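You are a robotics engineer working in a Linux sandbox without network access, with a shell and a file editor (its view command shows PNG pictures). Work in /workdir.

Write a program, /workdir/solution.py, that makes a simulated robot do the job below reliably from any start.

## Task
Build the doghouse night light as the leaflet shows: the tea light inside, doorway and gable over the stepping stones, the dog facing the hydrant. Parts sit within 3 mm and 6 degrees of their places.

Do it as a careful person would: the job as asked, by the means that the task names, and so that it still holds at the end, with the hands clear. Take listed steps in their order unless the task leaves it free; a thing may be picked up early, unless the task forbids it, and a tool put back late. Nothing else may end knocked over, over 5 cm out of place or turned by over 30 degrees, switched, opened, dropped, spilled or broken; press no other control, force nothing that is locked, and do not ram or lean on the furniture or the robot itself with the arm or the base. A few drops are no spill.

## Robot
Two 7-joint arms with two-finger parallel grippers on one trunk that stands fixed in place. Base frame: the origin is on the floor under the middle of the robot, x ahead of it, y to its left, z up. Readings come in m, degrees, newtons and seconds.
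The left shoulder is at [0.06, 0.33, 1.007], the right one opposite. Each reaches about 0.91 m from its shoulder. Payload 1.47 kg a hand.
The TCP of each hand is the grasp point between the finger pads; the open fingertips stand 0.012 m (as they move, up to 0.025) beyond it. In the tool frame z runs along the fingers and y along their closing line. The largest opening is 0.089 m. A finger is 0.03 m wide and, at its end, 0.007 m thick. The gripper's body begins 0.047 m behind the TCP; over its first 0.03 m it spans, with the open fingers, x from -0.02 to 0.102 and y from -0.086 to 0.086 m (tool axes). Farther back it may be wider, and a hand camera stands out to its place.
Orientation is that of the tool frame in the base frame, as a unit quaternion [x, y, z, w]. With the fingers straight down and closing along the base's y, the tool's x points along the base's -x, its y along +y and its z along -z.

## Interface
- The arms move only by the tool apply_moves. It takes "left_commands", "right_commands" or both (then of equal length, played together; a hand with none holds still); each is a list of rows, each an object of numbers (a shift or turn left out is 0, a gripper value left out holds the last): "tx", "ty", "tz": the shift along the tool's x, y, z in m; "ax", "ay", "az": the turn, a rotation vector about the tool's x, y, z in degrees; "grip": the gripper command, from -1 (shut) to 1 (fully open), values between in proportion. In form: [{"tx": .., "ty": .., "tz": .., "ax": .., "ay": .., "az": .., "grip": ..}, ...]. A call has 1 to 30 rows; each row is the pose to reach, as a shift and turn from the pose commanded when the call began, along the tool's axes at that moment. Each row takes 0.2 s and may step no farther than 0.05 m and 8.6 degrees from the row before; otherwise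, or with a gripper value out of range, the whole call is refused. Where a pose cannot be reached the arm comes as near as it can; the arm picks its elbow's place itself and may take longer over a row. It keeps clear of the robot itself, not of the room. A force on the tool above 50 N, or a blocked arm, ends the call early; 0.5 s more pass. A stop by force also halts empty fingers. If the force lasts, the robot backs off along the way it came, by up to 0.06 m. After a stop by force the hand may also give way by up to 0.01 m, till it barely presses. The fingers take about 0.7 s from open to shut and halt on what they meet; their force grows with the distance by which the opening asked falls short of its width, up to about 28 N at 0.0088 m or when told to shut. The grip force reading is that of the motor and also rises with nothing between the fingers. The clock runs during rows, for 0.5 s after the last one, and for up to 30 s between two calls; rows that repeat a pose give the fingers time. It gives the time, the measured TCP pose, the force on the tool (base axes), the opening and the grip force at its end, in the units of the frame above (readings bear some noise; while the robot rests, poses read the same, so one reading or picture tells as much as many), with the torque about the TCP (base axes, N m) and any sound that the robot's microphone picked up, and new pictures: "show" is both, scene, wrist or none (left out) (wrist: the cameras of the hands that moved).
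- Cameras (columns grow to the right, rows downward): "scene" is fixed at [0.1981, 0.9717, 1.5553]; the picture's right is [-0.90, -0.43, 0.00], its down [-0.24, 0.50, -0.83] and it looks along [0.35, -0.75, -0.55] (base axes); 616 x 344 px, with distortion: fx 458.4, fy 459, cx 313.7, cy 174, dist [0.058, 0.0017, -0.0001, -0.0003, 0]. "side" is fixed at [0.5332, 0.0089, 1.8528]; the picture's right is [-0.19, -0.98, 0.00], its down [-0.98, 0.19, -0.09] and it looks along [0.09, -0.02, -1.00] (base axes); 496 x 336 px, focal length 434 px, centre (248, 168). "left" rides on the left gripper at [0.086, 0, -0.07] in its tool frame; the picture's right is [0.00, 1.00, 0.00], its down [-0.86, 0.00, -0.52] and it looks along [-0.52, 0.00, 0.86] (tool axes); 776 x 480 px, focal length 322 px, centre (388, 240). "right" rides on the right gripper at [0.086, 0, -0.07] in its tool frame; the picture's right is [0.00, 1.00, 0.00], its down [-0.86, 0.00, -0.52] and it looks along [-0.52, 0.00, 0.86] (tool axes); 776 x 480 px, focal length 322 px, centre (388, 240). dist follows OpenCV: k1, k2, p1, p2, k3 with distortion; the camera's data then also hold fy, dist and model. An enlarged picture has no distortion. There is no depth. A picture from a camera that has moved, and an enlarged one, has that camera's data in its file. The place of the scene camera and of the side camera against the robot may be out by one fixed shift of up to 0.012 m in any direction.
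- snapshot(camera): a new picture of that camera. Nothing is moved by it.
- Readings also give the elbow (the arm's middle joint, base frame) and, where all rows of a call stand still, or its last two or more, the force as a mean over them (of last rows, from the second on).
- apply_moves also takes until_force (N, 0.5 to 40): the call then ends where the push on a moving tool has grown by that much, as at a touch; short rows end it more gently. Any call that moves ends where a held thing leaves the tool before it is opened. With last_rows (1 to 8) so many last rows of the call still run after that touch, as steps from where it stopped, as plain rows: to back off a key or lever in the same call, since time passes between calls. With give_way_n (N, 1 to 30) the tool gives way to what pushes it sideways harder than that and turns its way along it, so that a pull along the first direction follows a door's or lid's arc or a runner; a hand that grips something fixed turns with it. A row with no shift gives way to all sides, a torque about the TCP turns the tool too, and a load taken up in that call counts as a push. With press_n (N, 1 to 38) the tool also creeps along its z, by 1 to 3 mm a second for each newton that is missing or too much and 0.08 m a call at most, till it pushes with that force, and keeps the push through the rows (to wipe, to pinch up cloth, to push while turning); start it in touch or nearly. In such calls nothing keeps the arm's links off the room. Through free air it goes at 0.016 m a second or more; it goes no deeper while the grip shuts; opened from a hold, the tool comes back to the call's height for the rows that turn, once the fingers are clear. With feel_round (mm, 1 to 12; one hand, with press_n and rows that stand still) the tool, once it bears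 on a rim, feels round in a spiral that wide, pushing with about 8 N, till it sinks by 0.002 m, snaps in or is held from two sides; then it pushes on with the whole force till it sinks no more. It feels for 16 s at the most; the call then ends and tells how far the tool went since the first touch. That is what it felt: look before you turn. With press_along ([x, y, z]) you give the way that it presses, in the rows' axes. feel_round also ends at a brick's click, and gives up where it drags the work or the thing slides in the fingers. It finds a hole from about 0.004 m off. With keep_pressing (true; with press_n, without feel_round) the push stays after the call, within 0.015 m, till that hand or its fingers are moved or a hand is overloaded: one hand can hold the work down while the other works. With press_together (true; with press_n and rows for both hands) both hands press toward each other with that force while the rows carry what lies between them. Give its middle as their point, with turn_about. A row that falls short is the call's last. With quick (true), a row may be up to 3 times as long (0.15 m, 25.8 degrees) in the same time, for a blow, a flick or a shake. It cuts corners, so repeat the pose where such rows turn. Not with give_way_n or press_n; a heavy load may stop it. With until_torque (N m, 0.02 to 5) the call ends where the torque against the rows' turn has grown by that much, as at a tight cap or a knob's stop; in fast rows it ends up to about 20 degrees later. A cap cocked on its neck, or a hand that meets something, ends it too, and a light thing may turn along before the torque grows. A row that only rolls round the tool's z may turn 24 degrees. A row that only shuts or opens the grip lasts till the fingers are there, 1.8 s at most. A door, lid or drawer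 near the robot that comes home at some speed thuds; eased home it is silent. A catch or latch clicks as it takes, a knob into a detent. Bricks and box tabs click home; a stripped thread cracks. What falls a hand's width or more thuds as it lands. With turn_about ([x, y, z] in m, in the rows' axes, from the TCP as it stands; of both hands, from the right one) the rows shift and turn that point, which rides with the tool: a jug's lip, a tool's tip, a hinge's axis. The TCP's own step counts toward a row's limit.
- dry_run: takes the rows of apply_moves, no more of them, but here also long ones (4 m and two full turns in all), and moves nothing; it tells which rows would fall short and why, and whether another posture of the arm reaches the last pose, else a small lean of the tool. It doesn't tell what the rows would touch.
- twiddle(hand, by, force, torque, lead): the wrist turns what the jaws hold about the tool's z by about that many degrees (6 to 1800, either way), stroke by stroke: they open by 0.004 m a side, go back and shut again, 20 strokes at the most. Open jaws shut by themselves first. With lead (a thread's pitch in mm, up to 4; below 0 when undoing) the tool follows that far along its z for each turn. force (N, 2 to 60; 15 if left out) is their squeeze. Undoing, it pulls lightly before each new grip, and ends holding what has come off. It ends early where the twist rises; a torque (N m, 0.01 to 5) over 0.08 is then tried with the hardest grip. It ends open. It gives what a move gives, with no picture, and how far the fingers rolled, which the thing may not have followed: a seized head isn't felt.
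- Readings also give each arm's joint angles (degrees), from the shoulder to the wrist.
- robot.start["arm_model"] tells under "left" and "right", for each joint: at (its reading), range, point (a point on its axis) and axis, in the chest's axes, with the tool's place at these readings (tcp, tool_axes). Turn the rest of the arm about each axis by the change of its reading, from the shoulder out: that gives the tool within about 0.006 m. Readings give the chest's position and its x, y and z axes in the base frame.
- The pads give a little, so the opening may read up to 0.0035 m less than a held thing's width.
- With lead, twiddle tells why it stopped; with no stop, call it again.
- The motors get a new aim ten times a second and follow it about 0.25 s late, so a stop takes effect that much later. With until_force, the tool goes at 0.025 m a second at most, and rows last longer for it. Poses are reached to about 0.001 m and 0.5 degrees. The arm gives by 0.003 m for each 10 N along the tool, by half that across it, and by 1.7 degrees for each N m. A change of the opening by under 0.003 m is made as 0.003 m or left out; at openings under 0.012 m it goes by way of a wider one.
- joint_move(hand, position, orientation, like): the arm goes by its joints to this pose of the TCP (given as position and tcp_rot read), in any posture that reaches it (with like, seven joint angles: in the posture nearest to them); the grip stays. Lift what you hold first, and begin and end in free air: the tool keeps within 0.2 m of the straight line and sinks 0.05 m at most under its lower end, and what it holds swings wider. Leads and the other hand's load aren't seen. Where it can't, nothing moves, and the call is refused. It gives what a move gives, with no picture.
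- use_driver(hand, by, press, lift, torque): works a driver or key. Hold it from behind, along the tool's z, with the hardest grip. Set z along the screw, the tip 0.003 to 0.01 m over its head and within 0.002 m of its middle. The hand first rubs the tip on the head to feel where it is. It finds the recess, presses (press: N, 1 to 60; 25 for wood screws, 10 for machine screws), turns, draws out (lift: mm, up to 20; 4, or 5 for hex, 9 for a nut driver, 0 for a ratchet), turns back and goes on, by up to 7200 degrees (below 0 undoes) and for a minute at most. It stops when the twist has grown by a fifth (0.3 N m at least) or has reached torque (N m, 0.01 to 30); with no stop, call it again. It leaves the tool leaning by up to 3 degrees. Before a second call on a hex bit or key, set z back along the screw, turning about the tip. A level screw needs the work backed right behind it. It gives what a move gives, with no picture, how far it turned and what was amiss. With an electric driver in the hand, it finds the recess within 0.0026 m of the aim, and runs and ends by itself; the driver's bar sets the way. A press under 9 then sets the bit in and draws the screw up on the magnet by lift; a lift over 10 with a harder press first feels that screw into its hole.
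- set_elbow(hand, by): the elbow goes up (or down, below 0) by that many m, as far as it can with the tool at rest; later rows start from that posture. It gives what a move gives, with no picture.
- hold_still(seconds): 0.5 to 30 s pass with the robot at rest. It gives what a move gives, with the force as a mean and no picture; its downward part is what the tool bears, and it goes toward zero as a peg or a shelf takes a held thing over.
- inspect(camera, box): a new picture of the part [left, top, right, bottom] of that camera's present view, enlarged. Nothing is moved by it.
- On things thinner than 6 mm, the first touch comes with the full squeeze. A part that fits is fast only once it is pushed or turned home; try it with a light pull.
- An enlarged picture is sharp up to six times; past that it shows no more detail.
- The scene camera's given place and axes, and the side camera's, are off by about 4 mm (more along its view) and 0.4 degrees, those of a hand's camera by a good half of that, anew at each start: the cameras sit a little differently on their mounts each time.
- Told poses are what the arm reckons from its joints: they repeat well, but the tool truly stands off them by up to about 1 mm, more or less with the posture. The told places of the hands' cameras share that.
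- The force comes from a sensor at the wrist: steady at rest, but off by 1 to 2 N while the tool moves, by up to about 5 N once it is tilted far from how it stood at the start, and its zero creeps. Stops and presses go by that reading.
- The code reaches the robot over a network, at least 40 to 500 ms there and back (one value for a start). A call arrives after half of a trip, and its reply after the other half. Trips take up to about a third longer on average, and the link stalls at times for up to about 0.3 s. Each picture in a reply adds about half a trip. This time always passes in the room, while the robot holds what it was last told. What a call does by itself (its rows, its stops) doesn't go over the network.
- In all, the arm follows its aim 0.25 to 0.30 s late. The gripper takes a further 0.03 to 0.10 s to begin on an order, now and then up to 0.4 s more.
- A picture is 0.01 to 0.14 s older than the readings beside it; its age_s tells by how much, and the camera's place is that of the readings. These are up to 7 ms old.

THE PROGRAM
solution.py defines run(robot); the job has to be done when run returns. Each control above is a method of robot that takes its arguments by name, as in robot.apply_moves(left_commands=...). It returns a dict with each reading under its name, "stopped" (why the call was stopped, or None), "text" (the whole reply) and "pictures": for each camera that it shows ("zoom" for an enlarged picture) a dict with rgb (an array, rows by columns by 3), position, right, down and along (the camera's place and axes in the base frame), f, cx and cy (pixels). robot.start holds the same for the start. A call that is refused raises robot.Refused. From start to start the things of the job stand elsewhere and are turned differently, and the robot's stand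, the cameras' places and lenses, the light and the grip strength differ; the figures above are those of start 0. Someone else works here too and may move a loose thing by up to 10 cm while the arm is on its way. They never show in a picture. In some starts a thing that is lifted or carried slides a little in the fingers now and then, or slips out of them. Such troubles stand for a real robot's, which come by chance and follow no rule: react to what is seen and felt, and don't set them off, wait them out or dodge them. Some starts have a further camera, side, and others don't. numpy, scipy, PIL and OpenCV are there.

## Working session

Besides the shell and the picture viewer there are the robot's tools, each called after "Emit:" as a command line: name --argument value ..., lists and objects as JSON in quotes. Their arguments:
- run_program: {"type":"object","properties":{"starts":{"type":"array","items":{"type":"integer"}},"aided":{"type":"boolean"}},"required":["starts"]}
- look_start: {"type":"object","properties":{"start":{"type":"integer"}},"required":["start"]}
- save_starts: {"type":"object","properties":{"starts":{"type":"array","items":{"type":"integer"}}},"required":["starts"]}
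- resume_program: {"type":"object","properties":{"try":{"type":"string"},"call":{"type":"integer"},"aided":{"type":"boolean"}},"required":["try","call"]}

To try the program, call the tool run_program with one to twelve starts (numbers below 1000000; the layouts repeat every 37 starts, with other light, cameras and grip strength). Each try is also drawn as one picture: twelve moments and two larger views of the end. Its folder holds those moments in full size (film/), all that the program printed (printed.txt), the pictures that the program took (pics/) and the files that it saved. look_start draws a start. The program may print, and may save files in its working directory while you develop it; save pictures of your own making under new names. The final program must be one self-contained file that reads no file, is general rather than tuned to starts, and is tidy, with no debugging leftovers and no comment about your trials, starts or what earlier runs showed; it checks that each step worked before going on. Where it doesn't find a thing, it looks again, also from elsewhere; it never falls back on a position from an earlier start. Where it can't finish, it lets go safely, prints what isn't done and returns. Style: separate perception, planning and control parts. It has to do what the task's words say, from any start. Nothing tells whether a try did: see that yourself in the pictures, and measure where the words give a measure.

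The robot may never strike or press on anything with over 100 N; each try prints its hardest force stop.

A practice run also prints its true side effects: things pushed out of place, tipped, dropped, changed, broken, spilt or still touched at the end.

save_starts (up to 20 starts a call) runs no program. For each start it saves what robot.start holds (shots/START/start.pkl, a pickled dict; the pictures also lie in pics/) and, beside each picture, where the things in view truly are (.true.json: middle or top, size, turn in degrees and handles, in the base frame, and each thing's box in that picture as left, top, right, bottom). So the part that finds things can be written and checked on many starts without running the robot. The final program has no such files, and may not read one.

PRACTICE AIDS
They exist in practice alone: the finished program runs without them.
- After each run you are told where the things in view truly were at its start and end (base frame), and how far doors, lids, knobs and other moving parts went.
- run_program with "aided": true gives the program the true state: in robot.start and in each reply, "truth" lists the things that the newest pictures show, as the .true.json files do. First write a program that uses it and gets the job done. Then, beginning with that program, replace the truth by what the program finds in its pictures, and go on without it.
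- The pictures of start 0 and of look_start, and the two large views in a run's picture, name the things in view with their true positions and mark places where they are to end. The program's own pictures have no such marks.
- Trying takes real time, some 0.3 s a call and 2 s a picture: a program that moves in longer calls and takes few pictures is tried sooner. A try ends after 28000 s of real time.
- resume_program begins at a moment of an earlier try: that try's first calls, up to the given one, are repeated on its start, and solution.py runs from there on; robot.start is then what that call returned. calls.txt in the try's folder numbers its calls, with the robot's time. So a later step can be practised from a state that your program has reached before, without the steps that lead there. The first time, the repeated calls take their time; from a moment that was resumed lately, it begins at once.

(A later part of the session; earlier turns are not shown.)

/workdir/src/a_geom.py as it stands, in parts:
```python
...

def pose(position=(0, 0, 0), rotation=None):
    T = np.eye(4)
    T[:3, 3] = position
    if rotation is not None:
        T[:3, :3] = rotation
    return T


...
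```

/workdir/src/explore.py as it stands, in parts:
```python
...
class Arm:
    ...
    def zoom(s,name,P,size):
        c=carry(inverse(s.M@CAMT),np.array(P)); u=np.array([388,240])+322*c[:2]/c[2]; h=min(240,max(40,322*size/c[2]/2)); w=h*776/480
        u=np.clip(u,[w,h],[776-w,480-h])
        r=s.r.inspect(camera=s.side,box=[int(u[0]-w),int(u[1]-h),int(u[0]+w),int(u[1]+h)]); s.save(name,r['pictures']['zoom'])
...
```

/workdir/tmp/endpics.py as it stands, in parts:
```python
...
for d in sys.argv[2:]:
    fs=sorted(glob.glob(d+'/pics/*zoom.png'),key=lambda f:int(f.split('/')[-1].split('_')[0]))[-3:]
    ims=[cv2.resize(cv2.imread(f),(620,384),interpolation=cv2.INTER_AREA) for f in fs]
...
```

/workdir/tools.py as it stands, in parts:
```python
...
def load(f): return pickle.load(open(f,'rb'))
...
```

View /workdir/runs/020_start122/film.png

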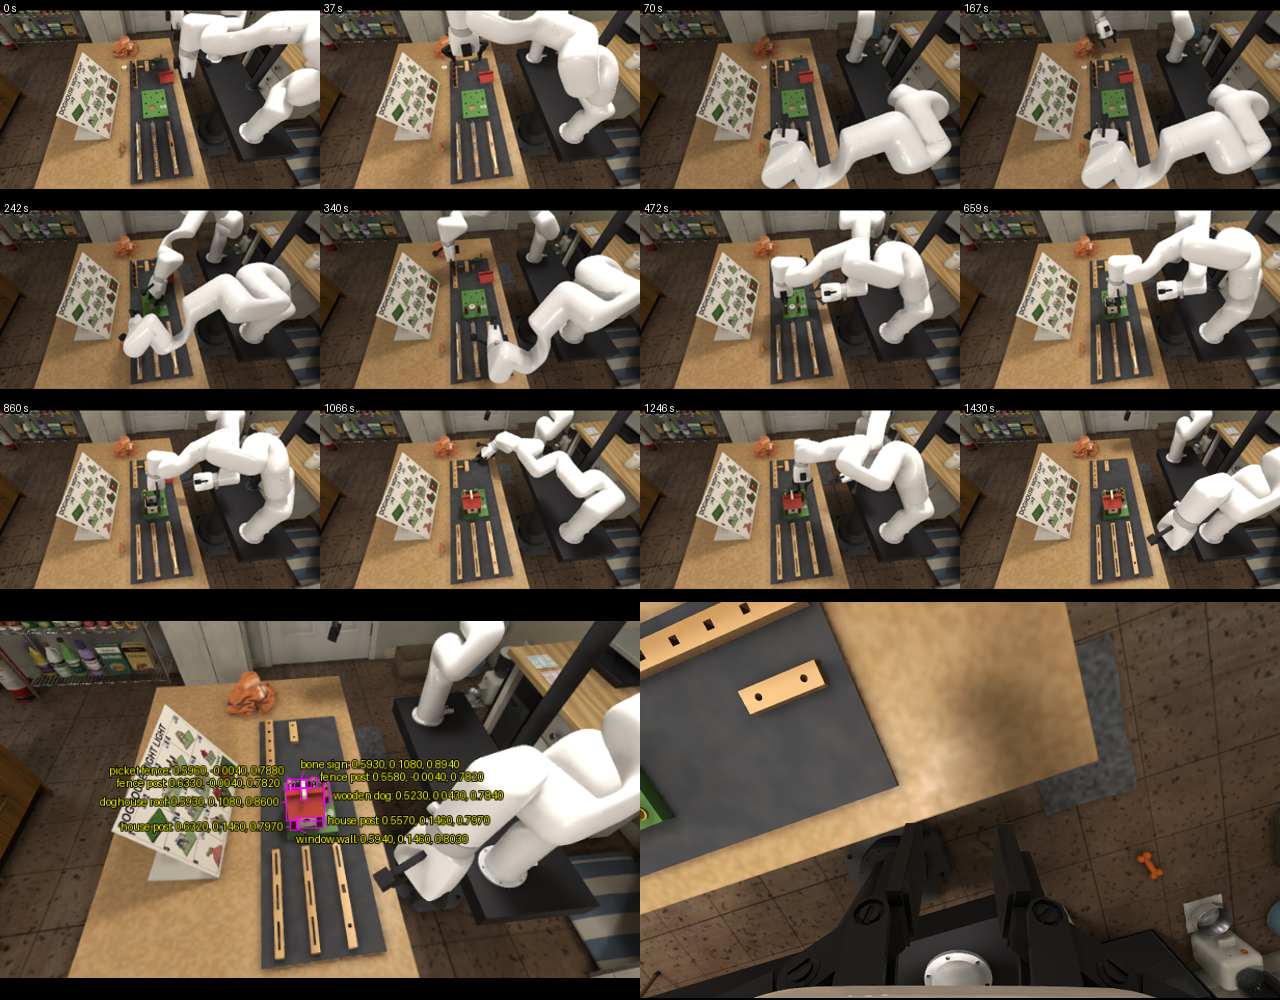

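View /workdir/tmp/e1.png

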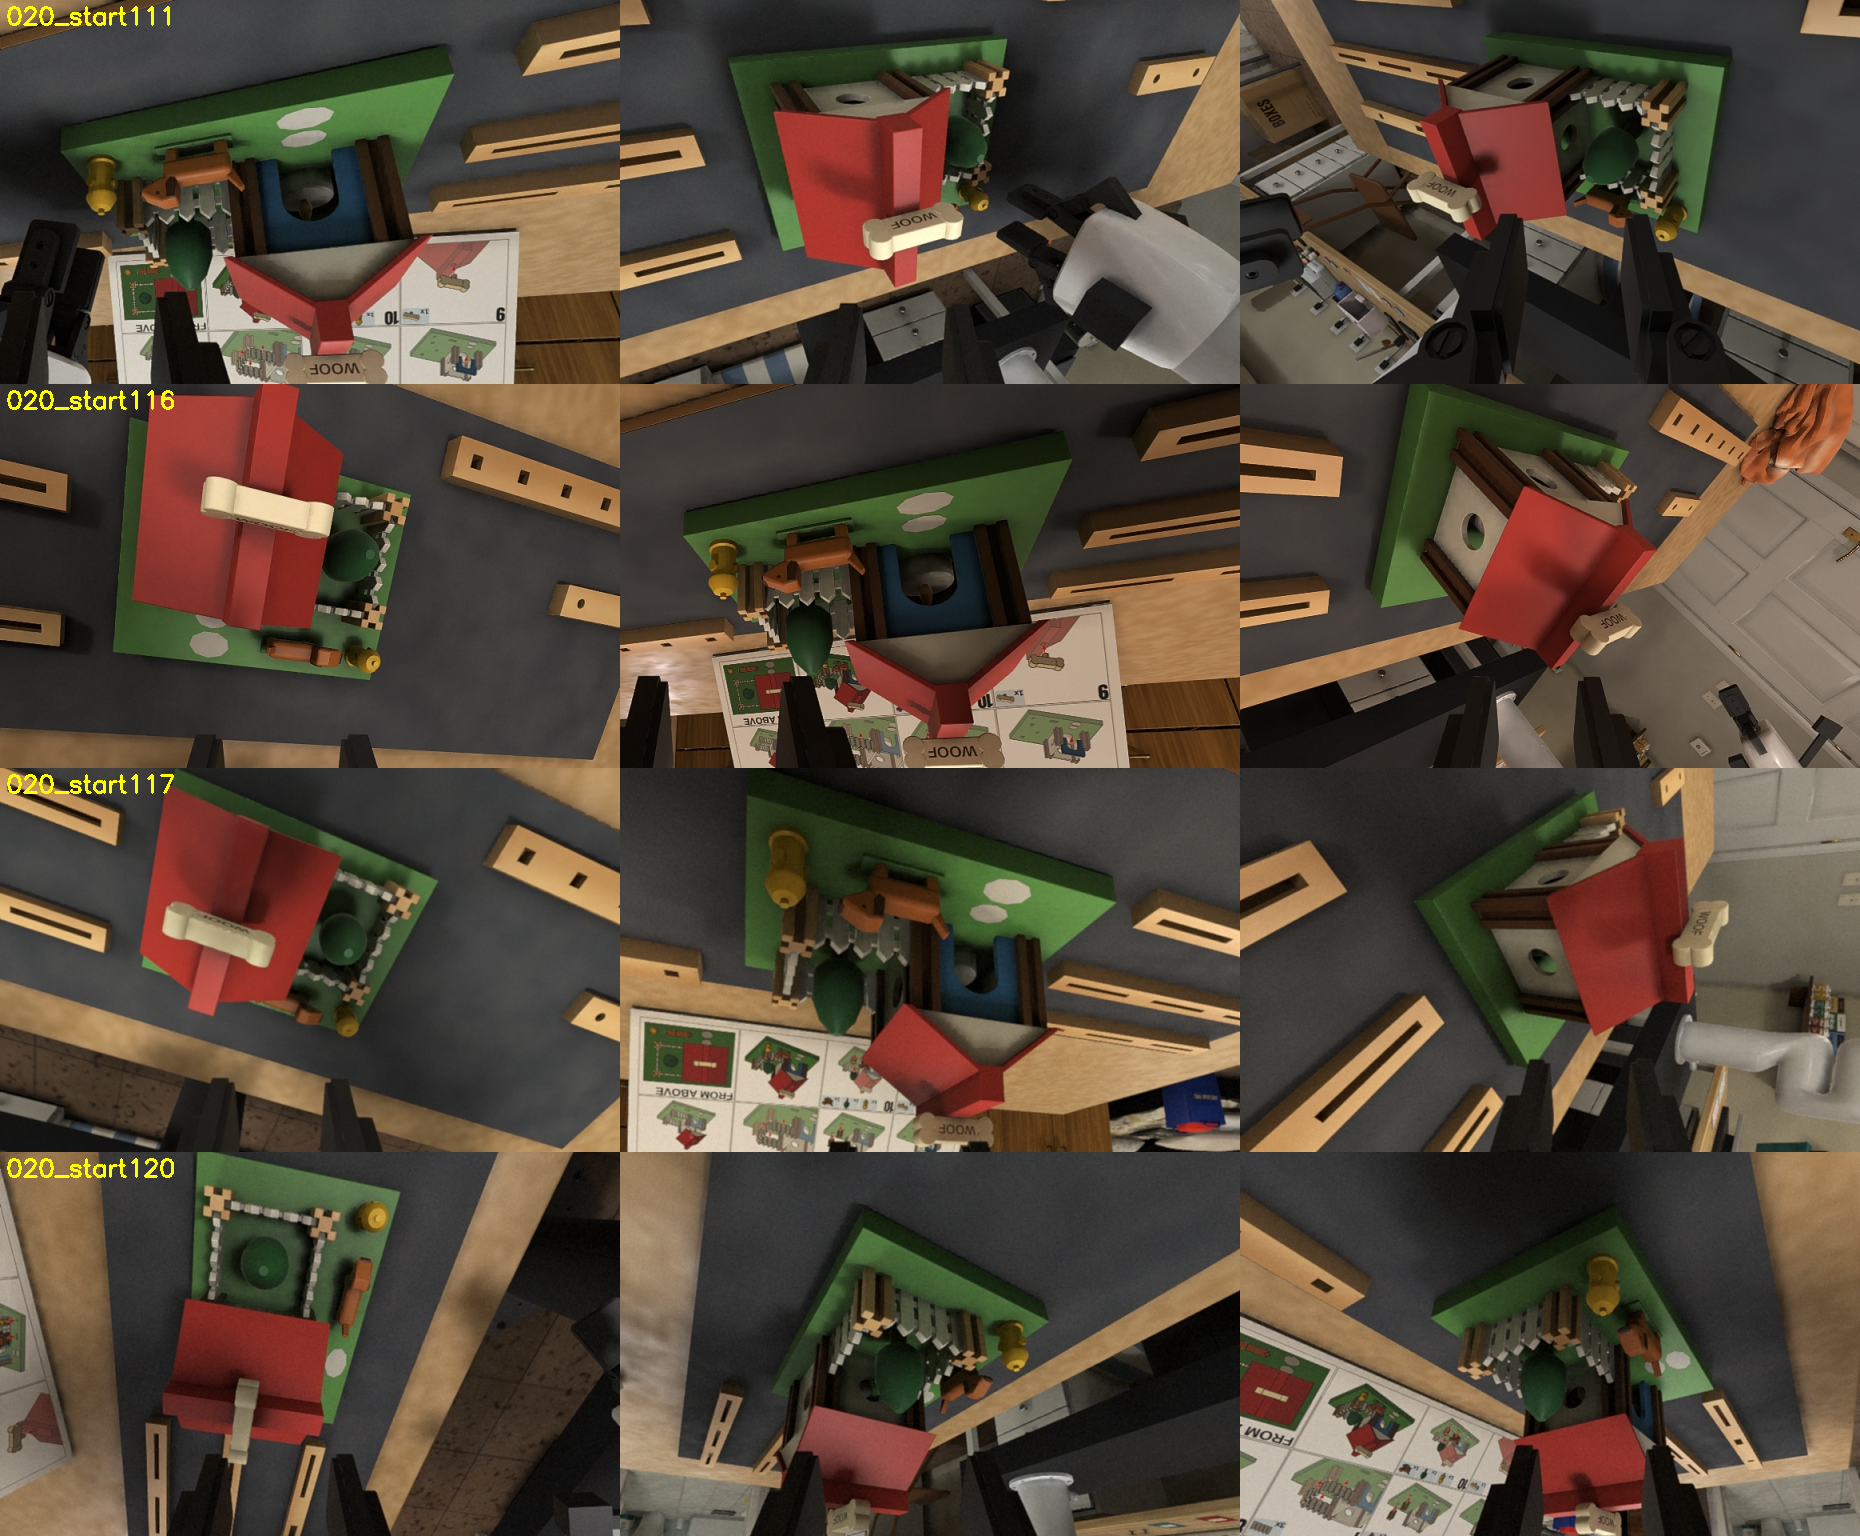

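View /workdir/tmp/e2.png

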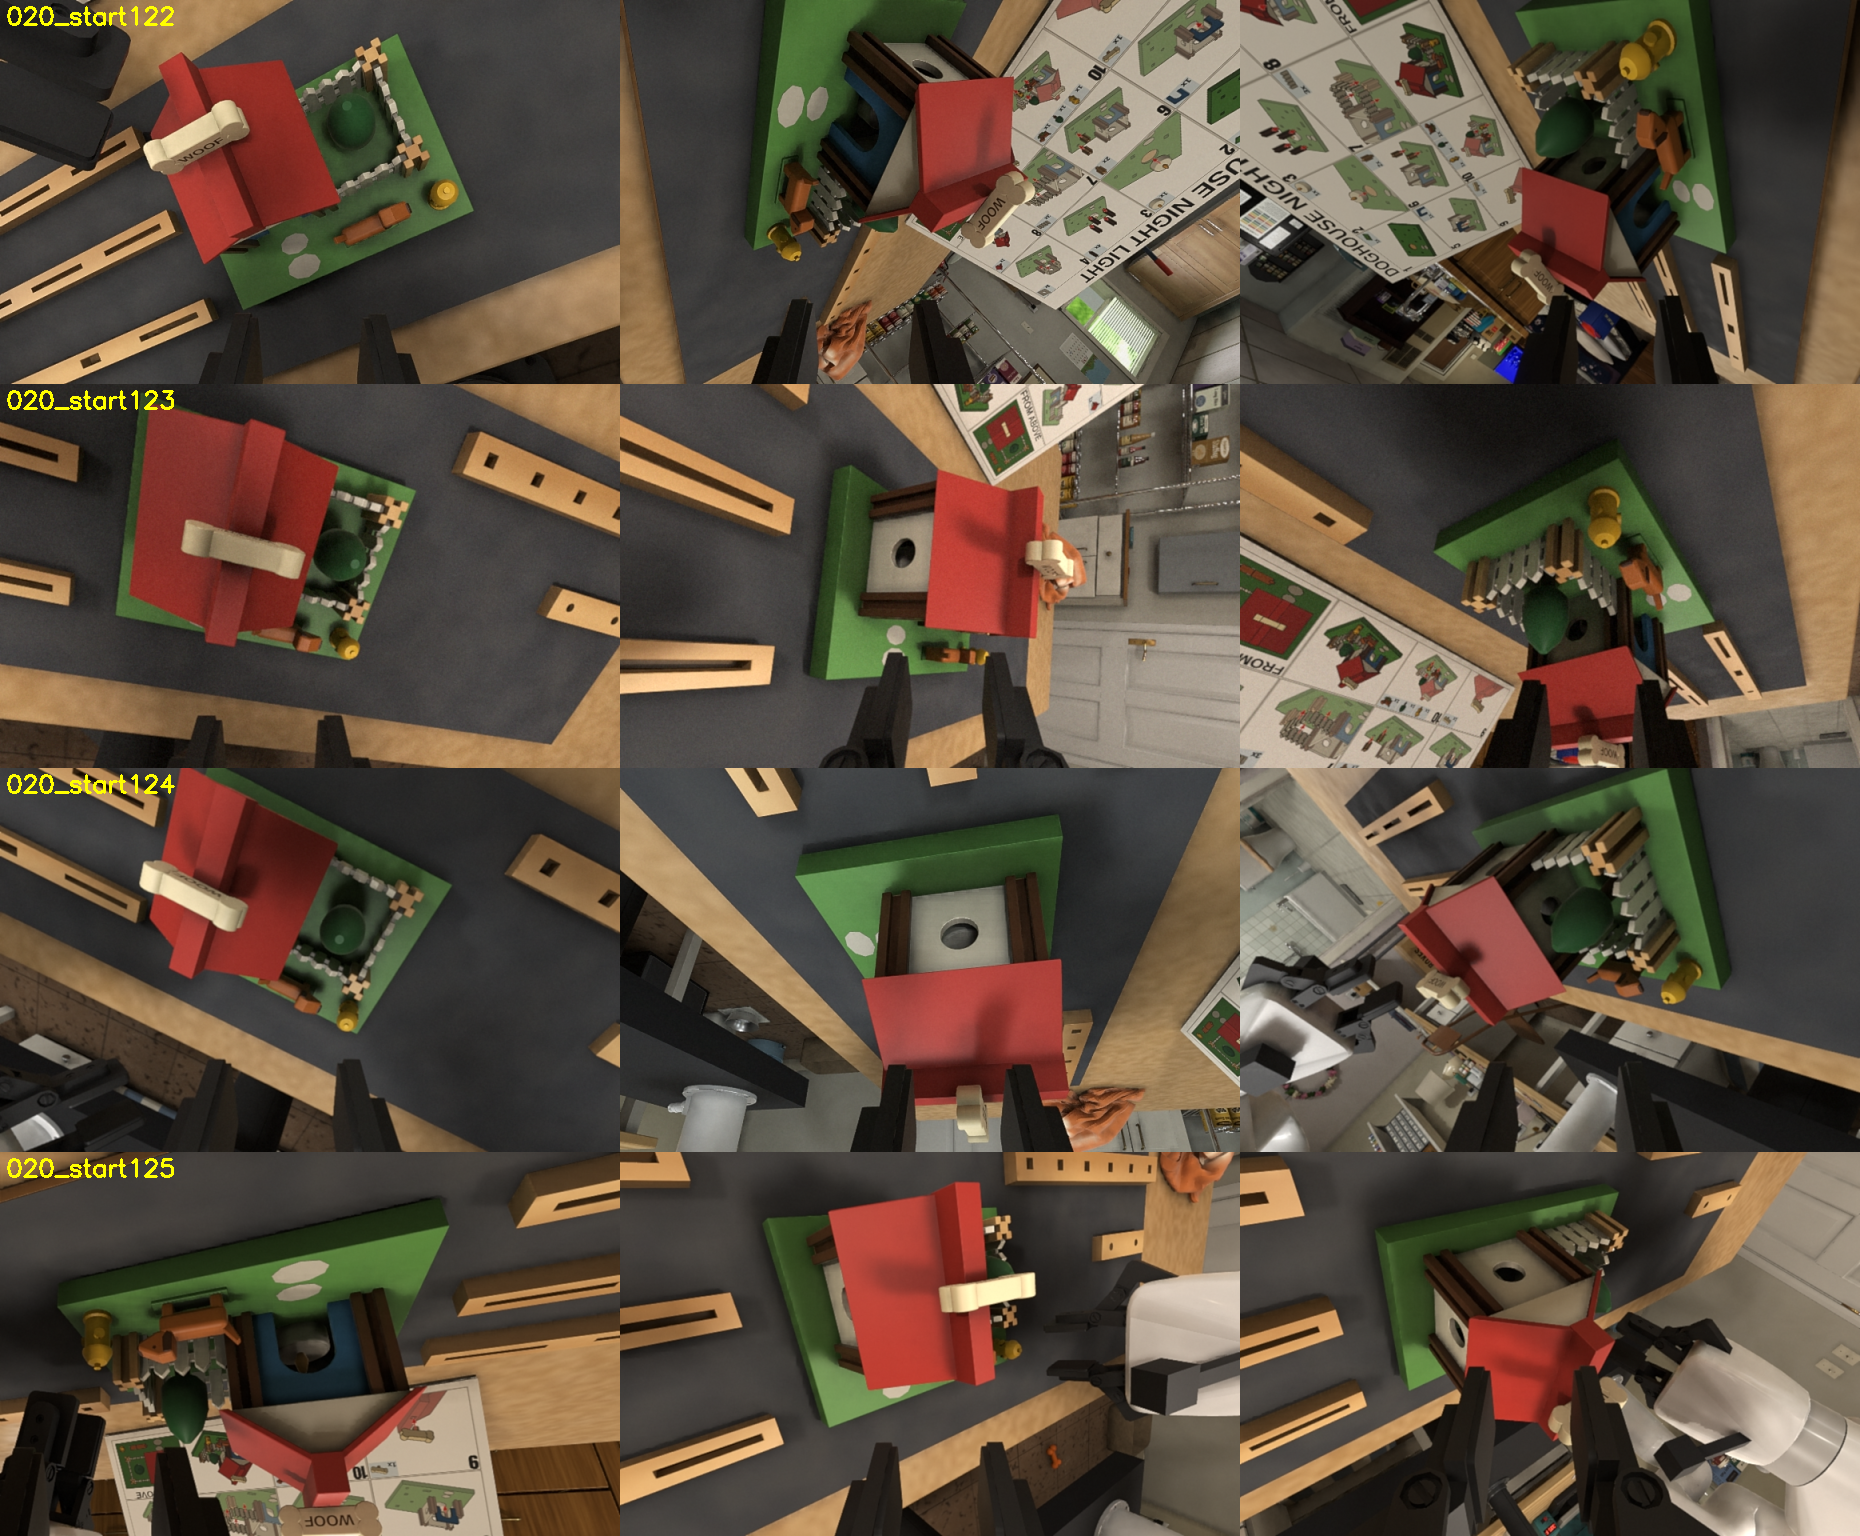

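```bash
cd /workdir && cat runs/020_start111/pics/459_zoom.json; echo; ls *.png tmp/*leaf* 2>/dev/null | head -20
cat > tmp/preroof.py <<'E'
# usage: preroof.py out.png run:cx,cy ...   -> last steep view into the open house, with the true centre marked
import sys,glob,json,cv2,numpy as np
tiles=[]
for a in sys.argv[2:]:
    d,c=a.split(':'); cx,cy=map(float,c.split(','))
    fs=sorted(glob.glob(d+'/pics/*zoom.png'),key=lambda f:int(f.split('/')[-1].split('_')[0]))
    got=[]
    for f in fs[::-1]:
        j=json.load(open(f[:-3]+'json')); j=j.get('camera',j) if isinstance(j.get('camera',None),dict) else j
        P=np.array(j['position']); R=np.array([j['right'],j['down'],j['along']])
        F=j.get('f',j.get('fx'))
        def pr(p):
            l=R@(np.array(p)-P); return np.array([j['cx'],j['cy']])+F*l[:2]/l[2],l[2]
        p=np.array([cx,cy,0.785]); ray=(p-P)/np.linalg.norm(p-P)
        (u,v),z=pr(p); im=cv2.imread(f); h,w=im.shape[:2]; r=int(0.06*F/max(z,1e-3))
        if z<0.1 or -ray[2]<np.sin(np.radians(62)) or not(r*.6<u<w-r*.6 and r*.6<v<h-r*.6): continue
        k=max(r//5,2); pa=im[int(v)-k:int(v)+k,int(u)-k:int(u)+k].reshape(-1,3).astype(float); m=np.median(pa,0)
        if m[2]>1.5*m[1] or m.max()<45: continue
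        M=np.array([[220/r,0,220-u*220/r],[0,220/r,220-v*220/r]]); t=cv2.warpAffine(im,M,(440,440))
        cv2.drawMarker(t,(220,220),(255,0,255),0,10)
        cv2.putText(t,d.split('_')[-1]+' '+f.split('/')[-1][:3],(6,22),0,.7,(0,255,255),2); got.append(t); break
    tiles+=got or [np.zeros((440,440,3),np.uint8)]
while len(tiles)%4: tiles.append(np.zeros((440,440,3),np.uint8))
cv2.imwrite(sys.argv[1],np.vstack([np.hstack(tiles[i:i+4]) for i in range(0,len(tiles),4)]))
E
python3 tmp/preroof.py tmp/p1.png runs/020_start111:0.6485,0.0075 runs/020_start116:0.5978,-0.0425 runs/020_start117:0.5975,0.0575 runs/020_start120:0.5975,0.1075 runs/020_start122:0.595,0.1085 runs/020_start123:0.598,-0.0425 runs/020_start124:0.5975,0.1075 runs/020_start125:0.5975,0.1075
```

```text
{"position": [0.8005, -0.1799, 0.9979], "right": [-0.0977, -0.8426, -0.5295], "down": [-0.7824, -0.2638, 0.5641], "along": [-0.6151, 0.4694, -0.6335], "f": 447.9, "cx": 424.2, "cy": 218.4, "age_s": 0.043}
tmp/leaf.png
tmp/leafA.png
tmp/leafB.png
tmp/leafC.png
```

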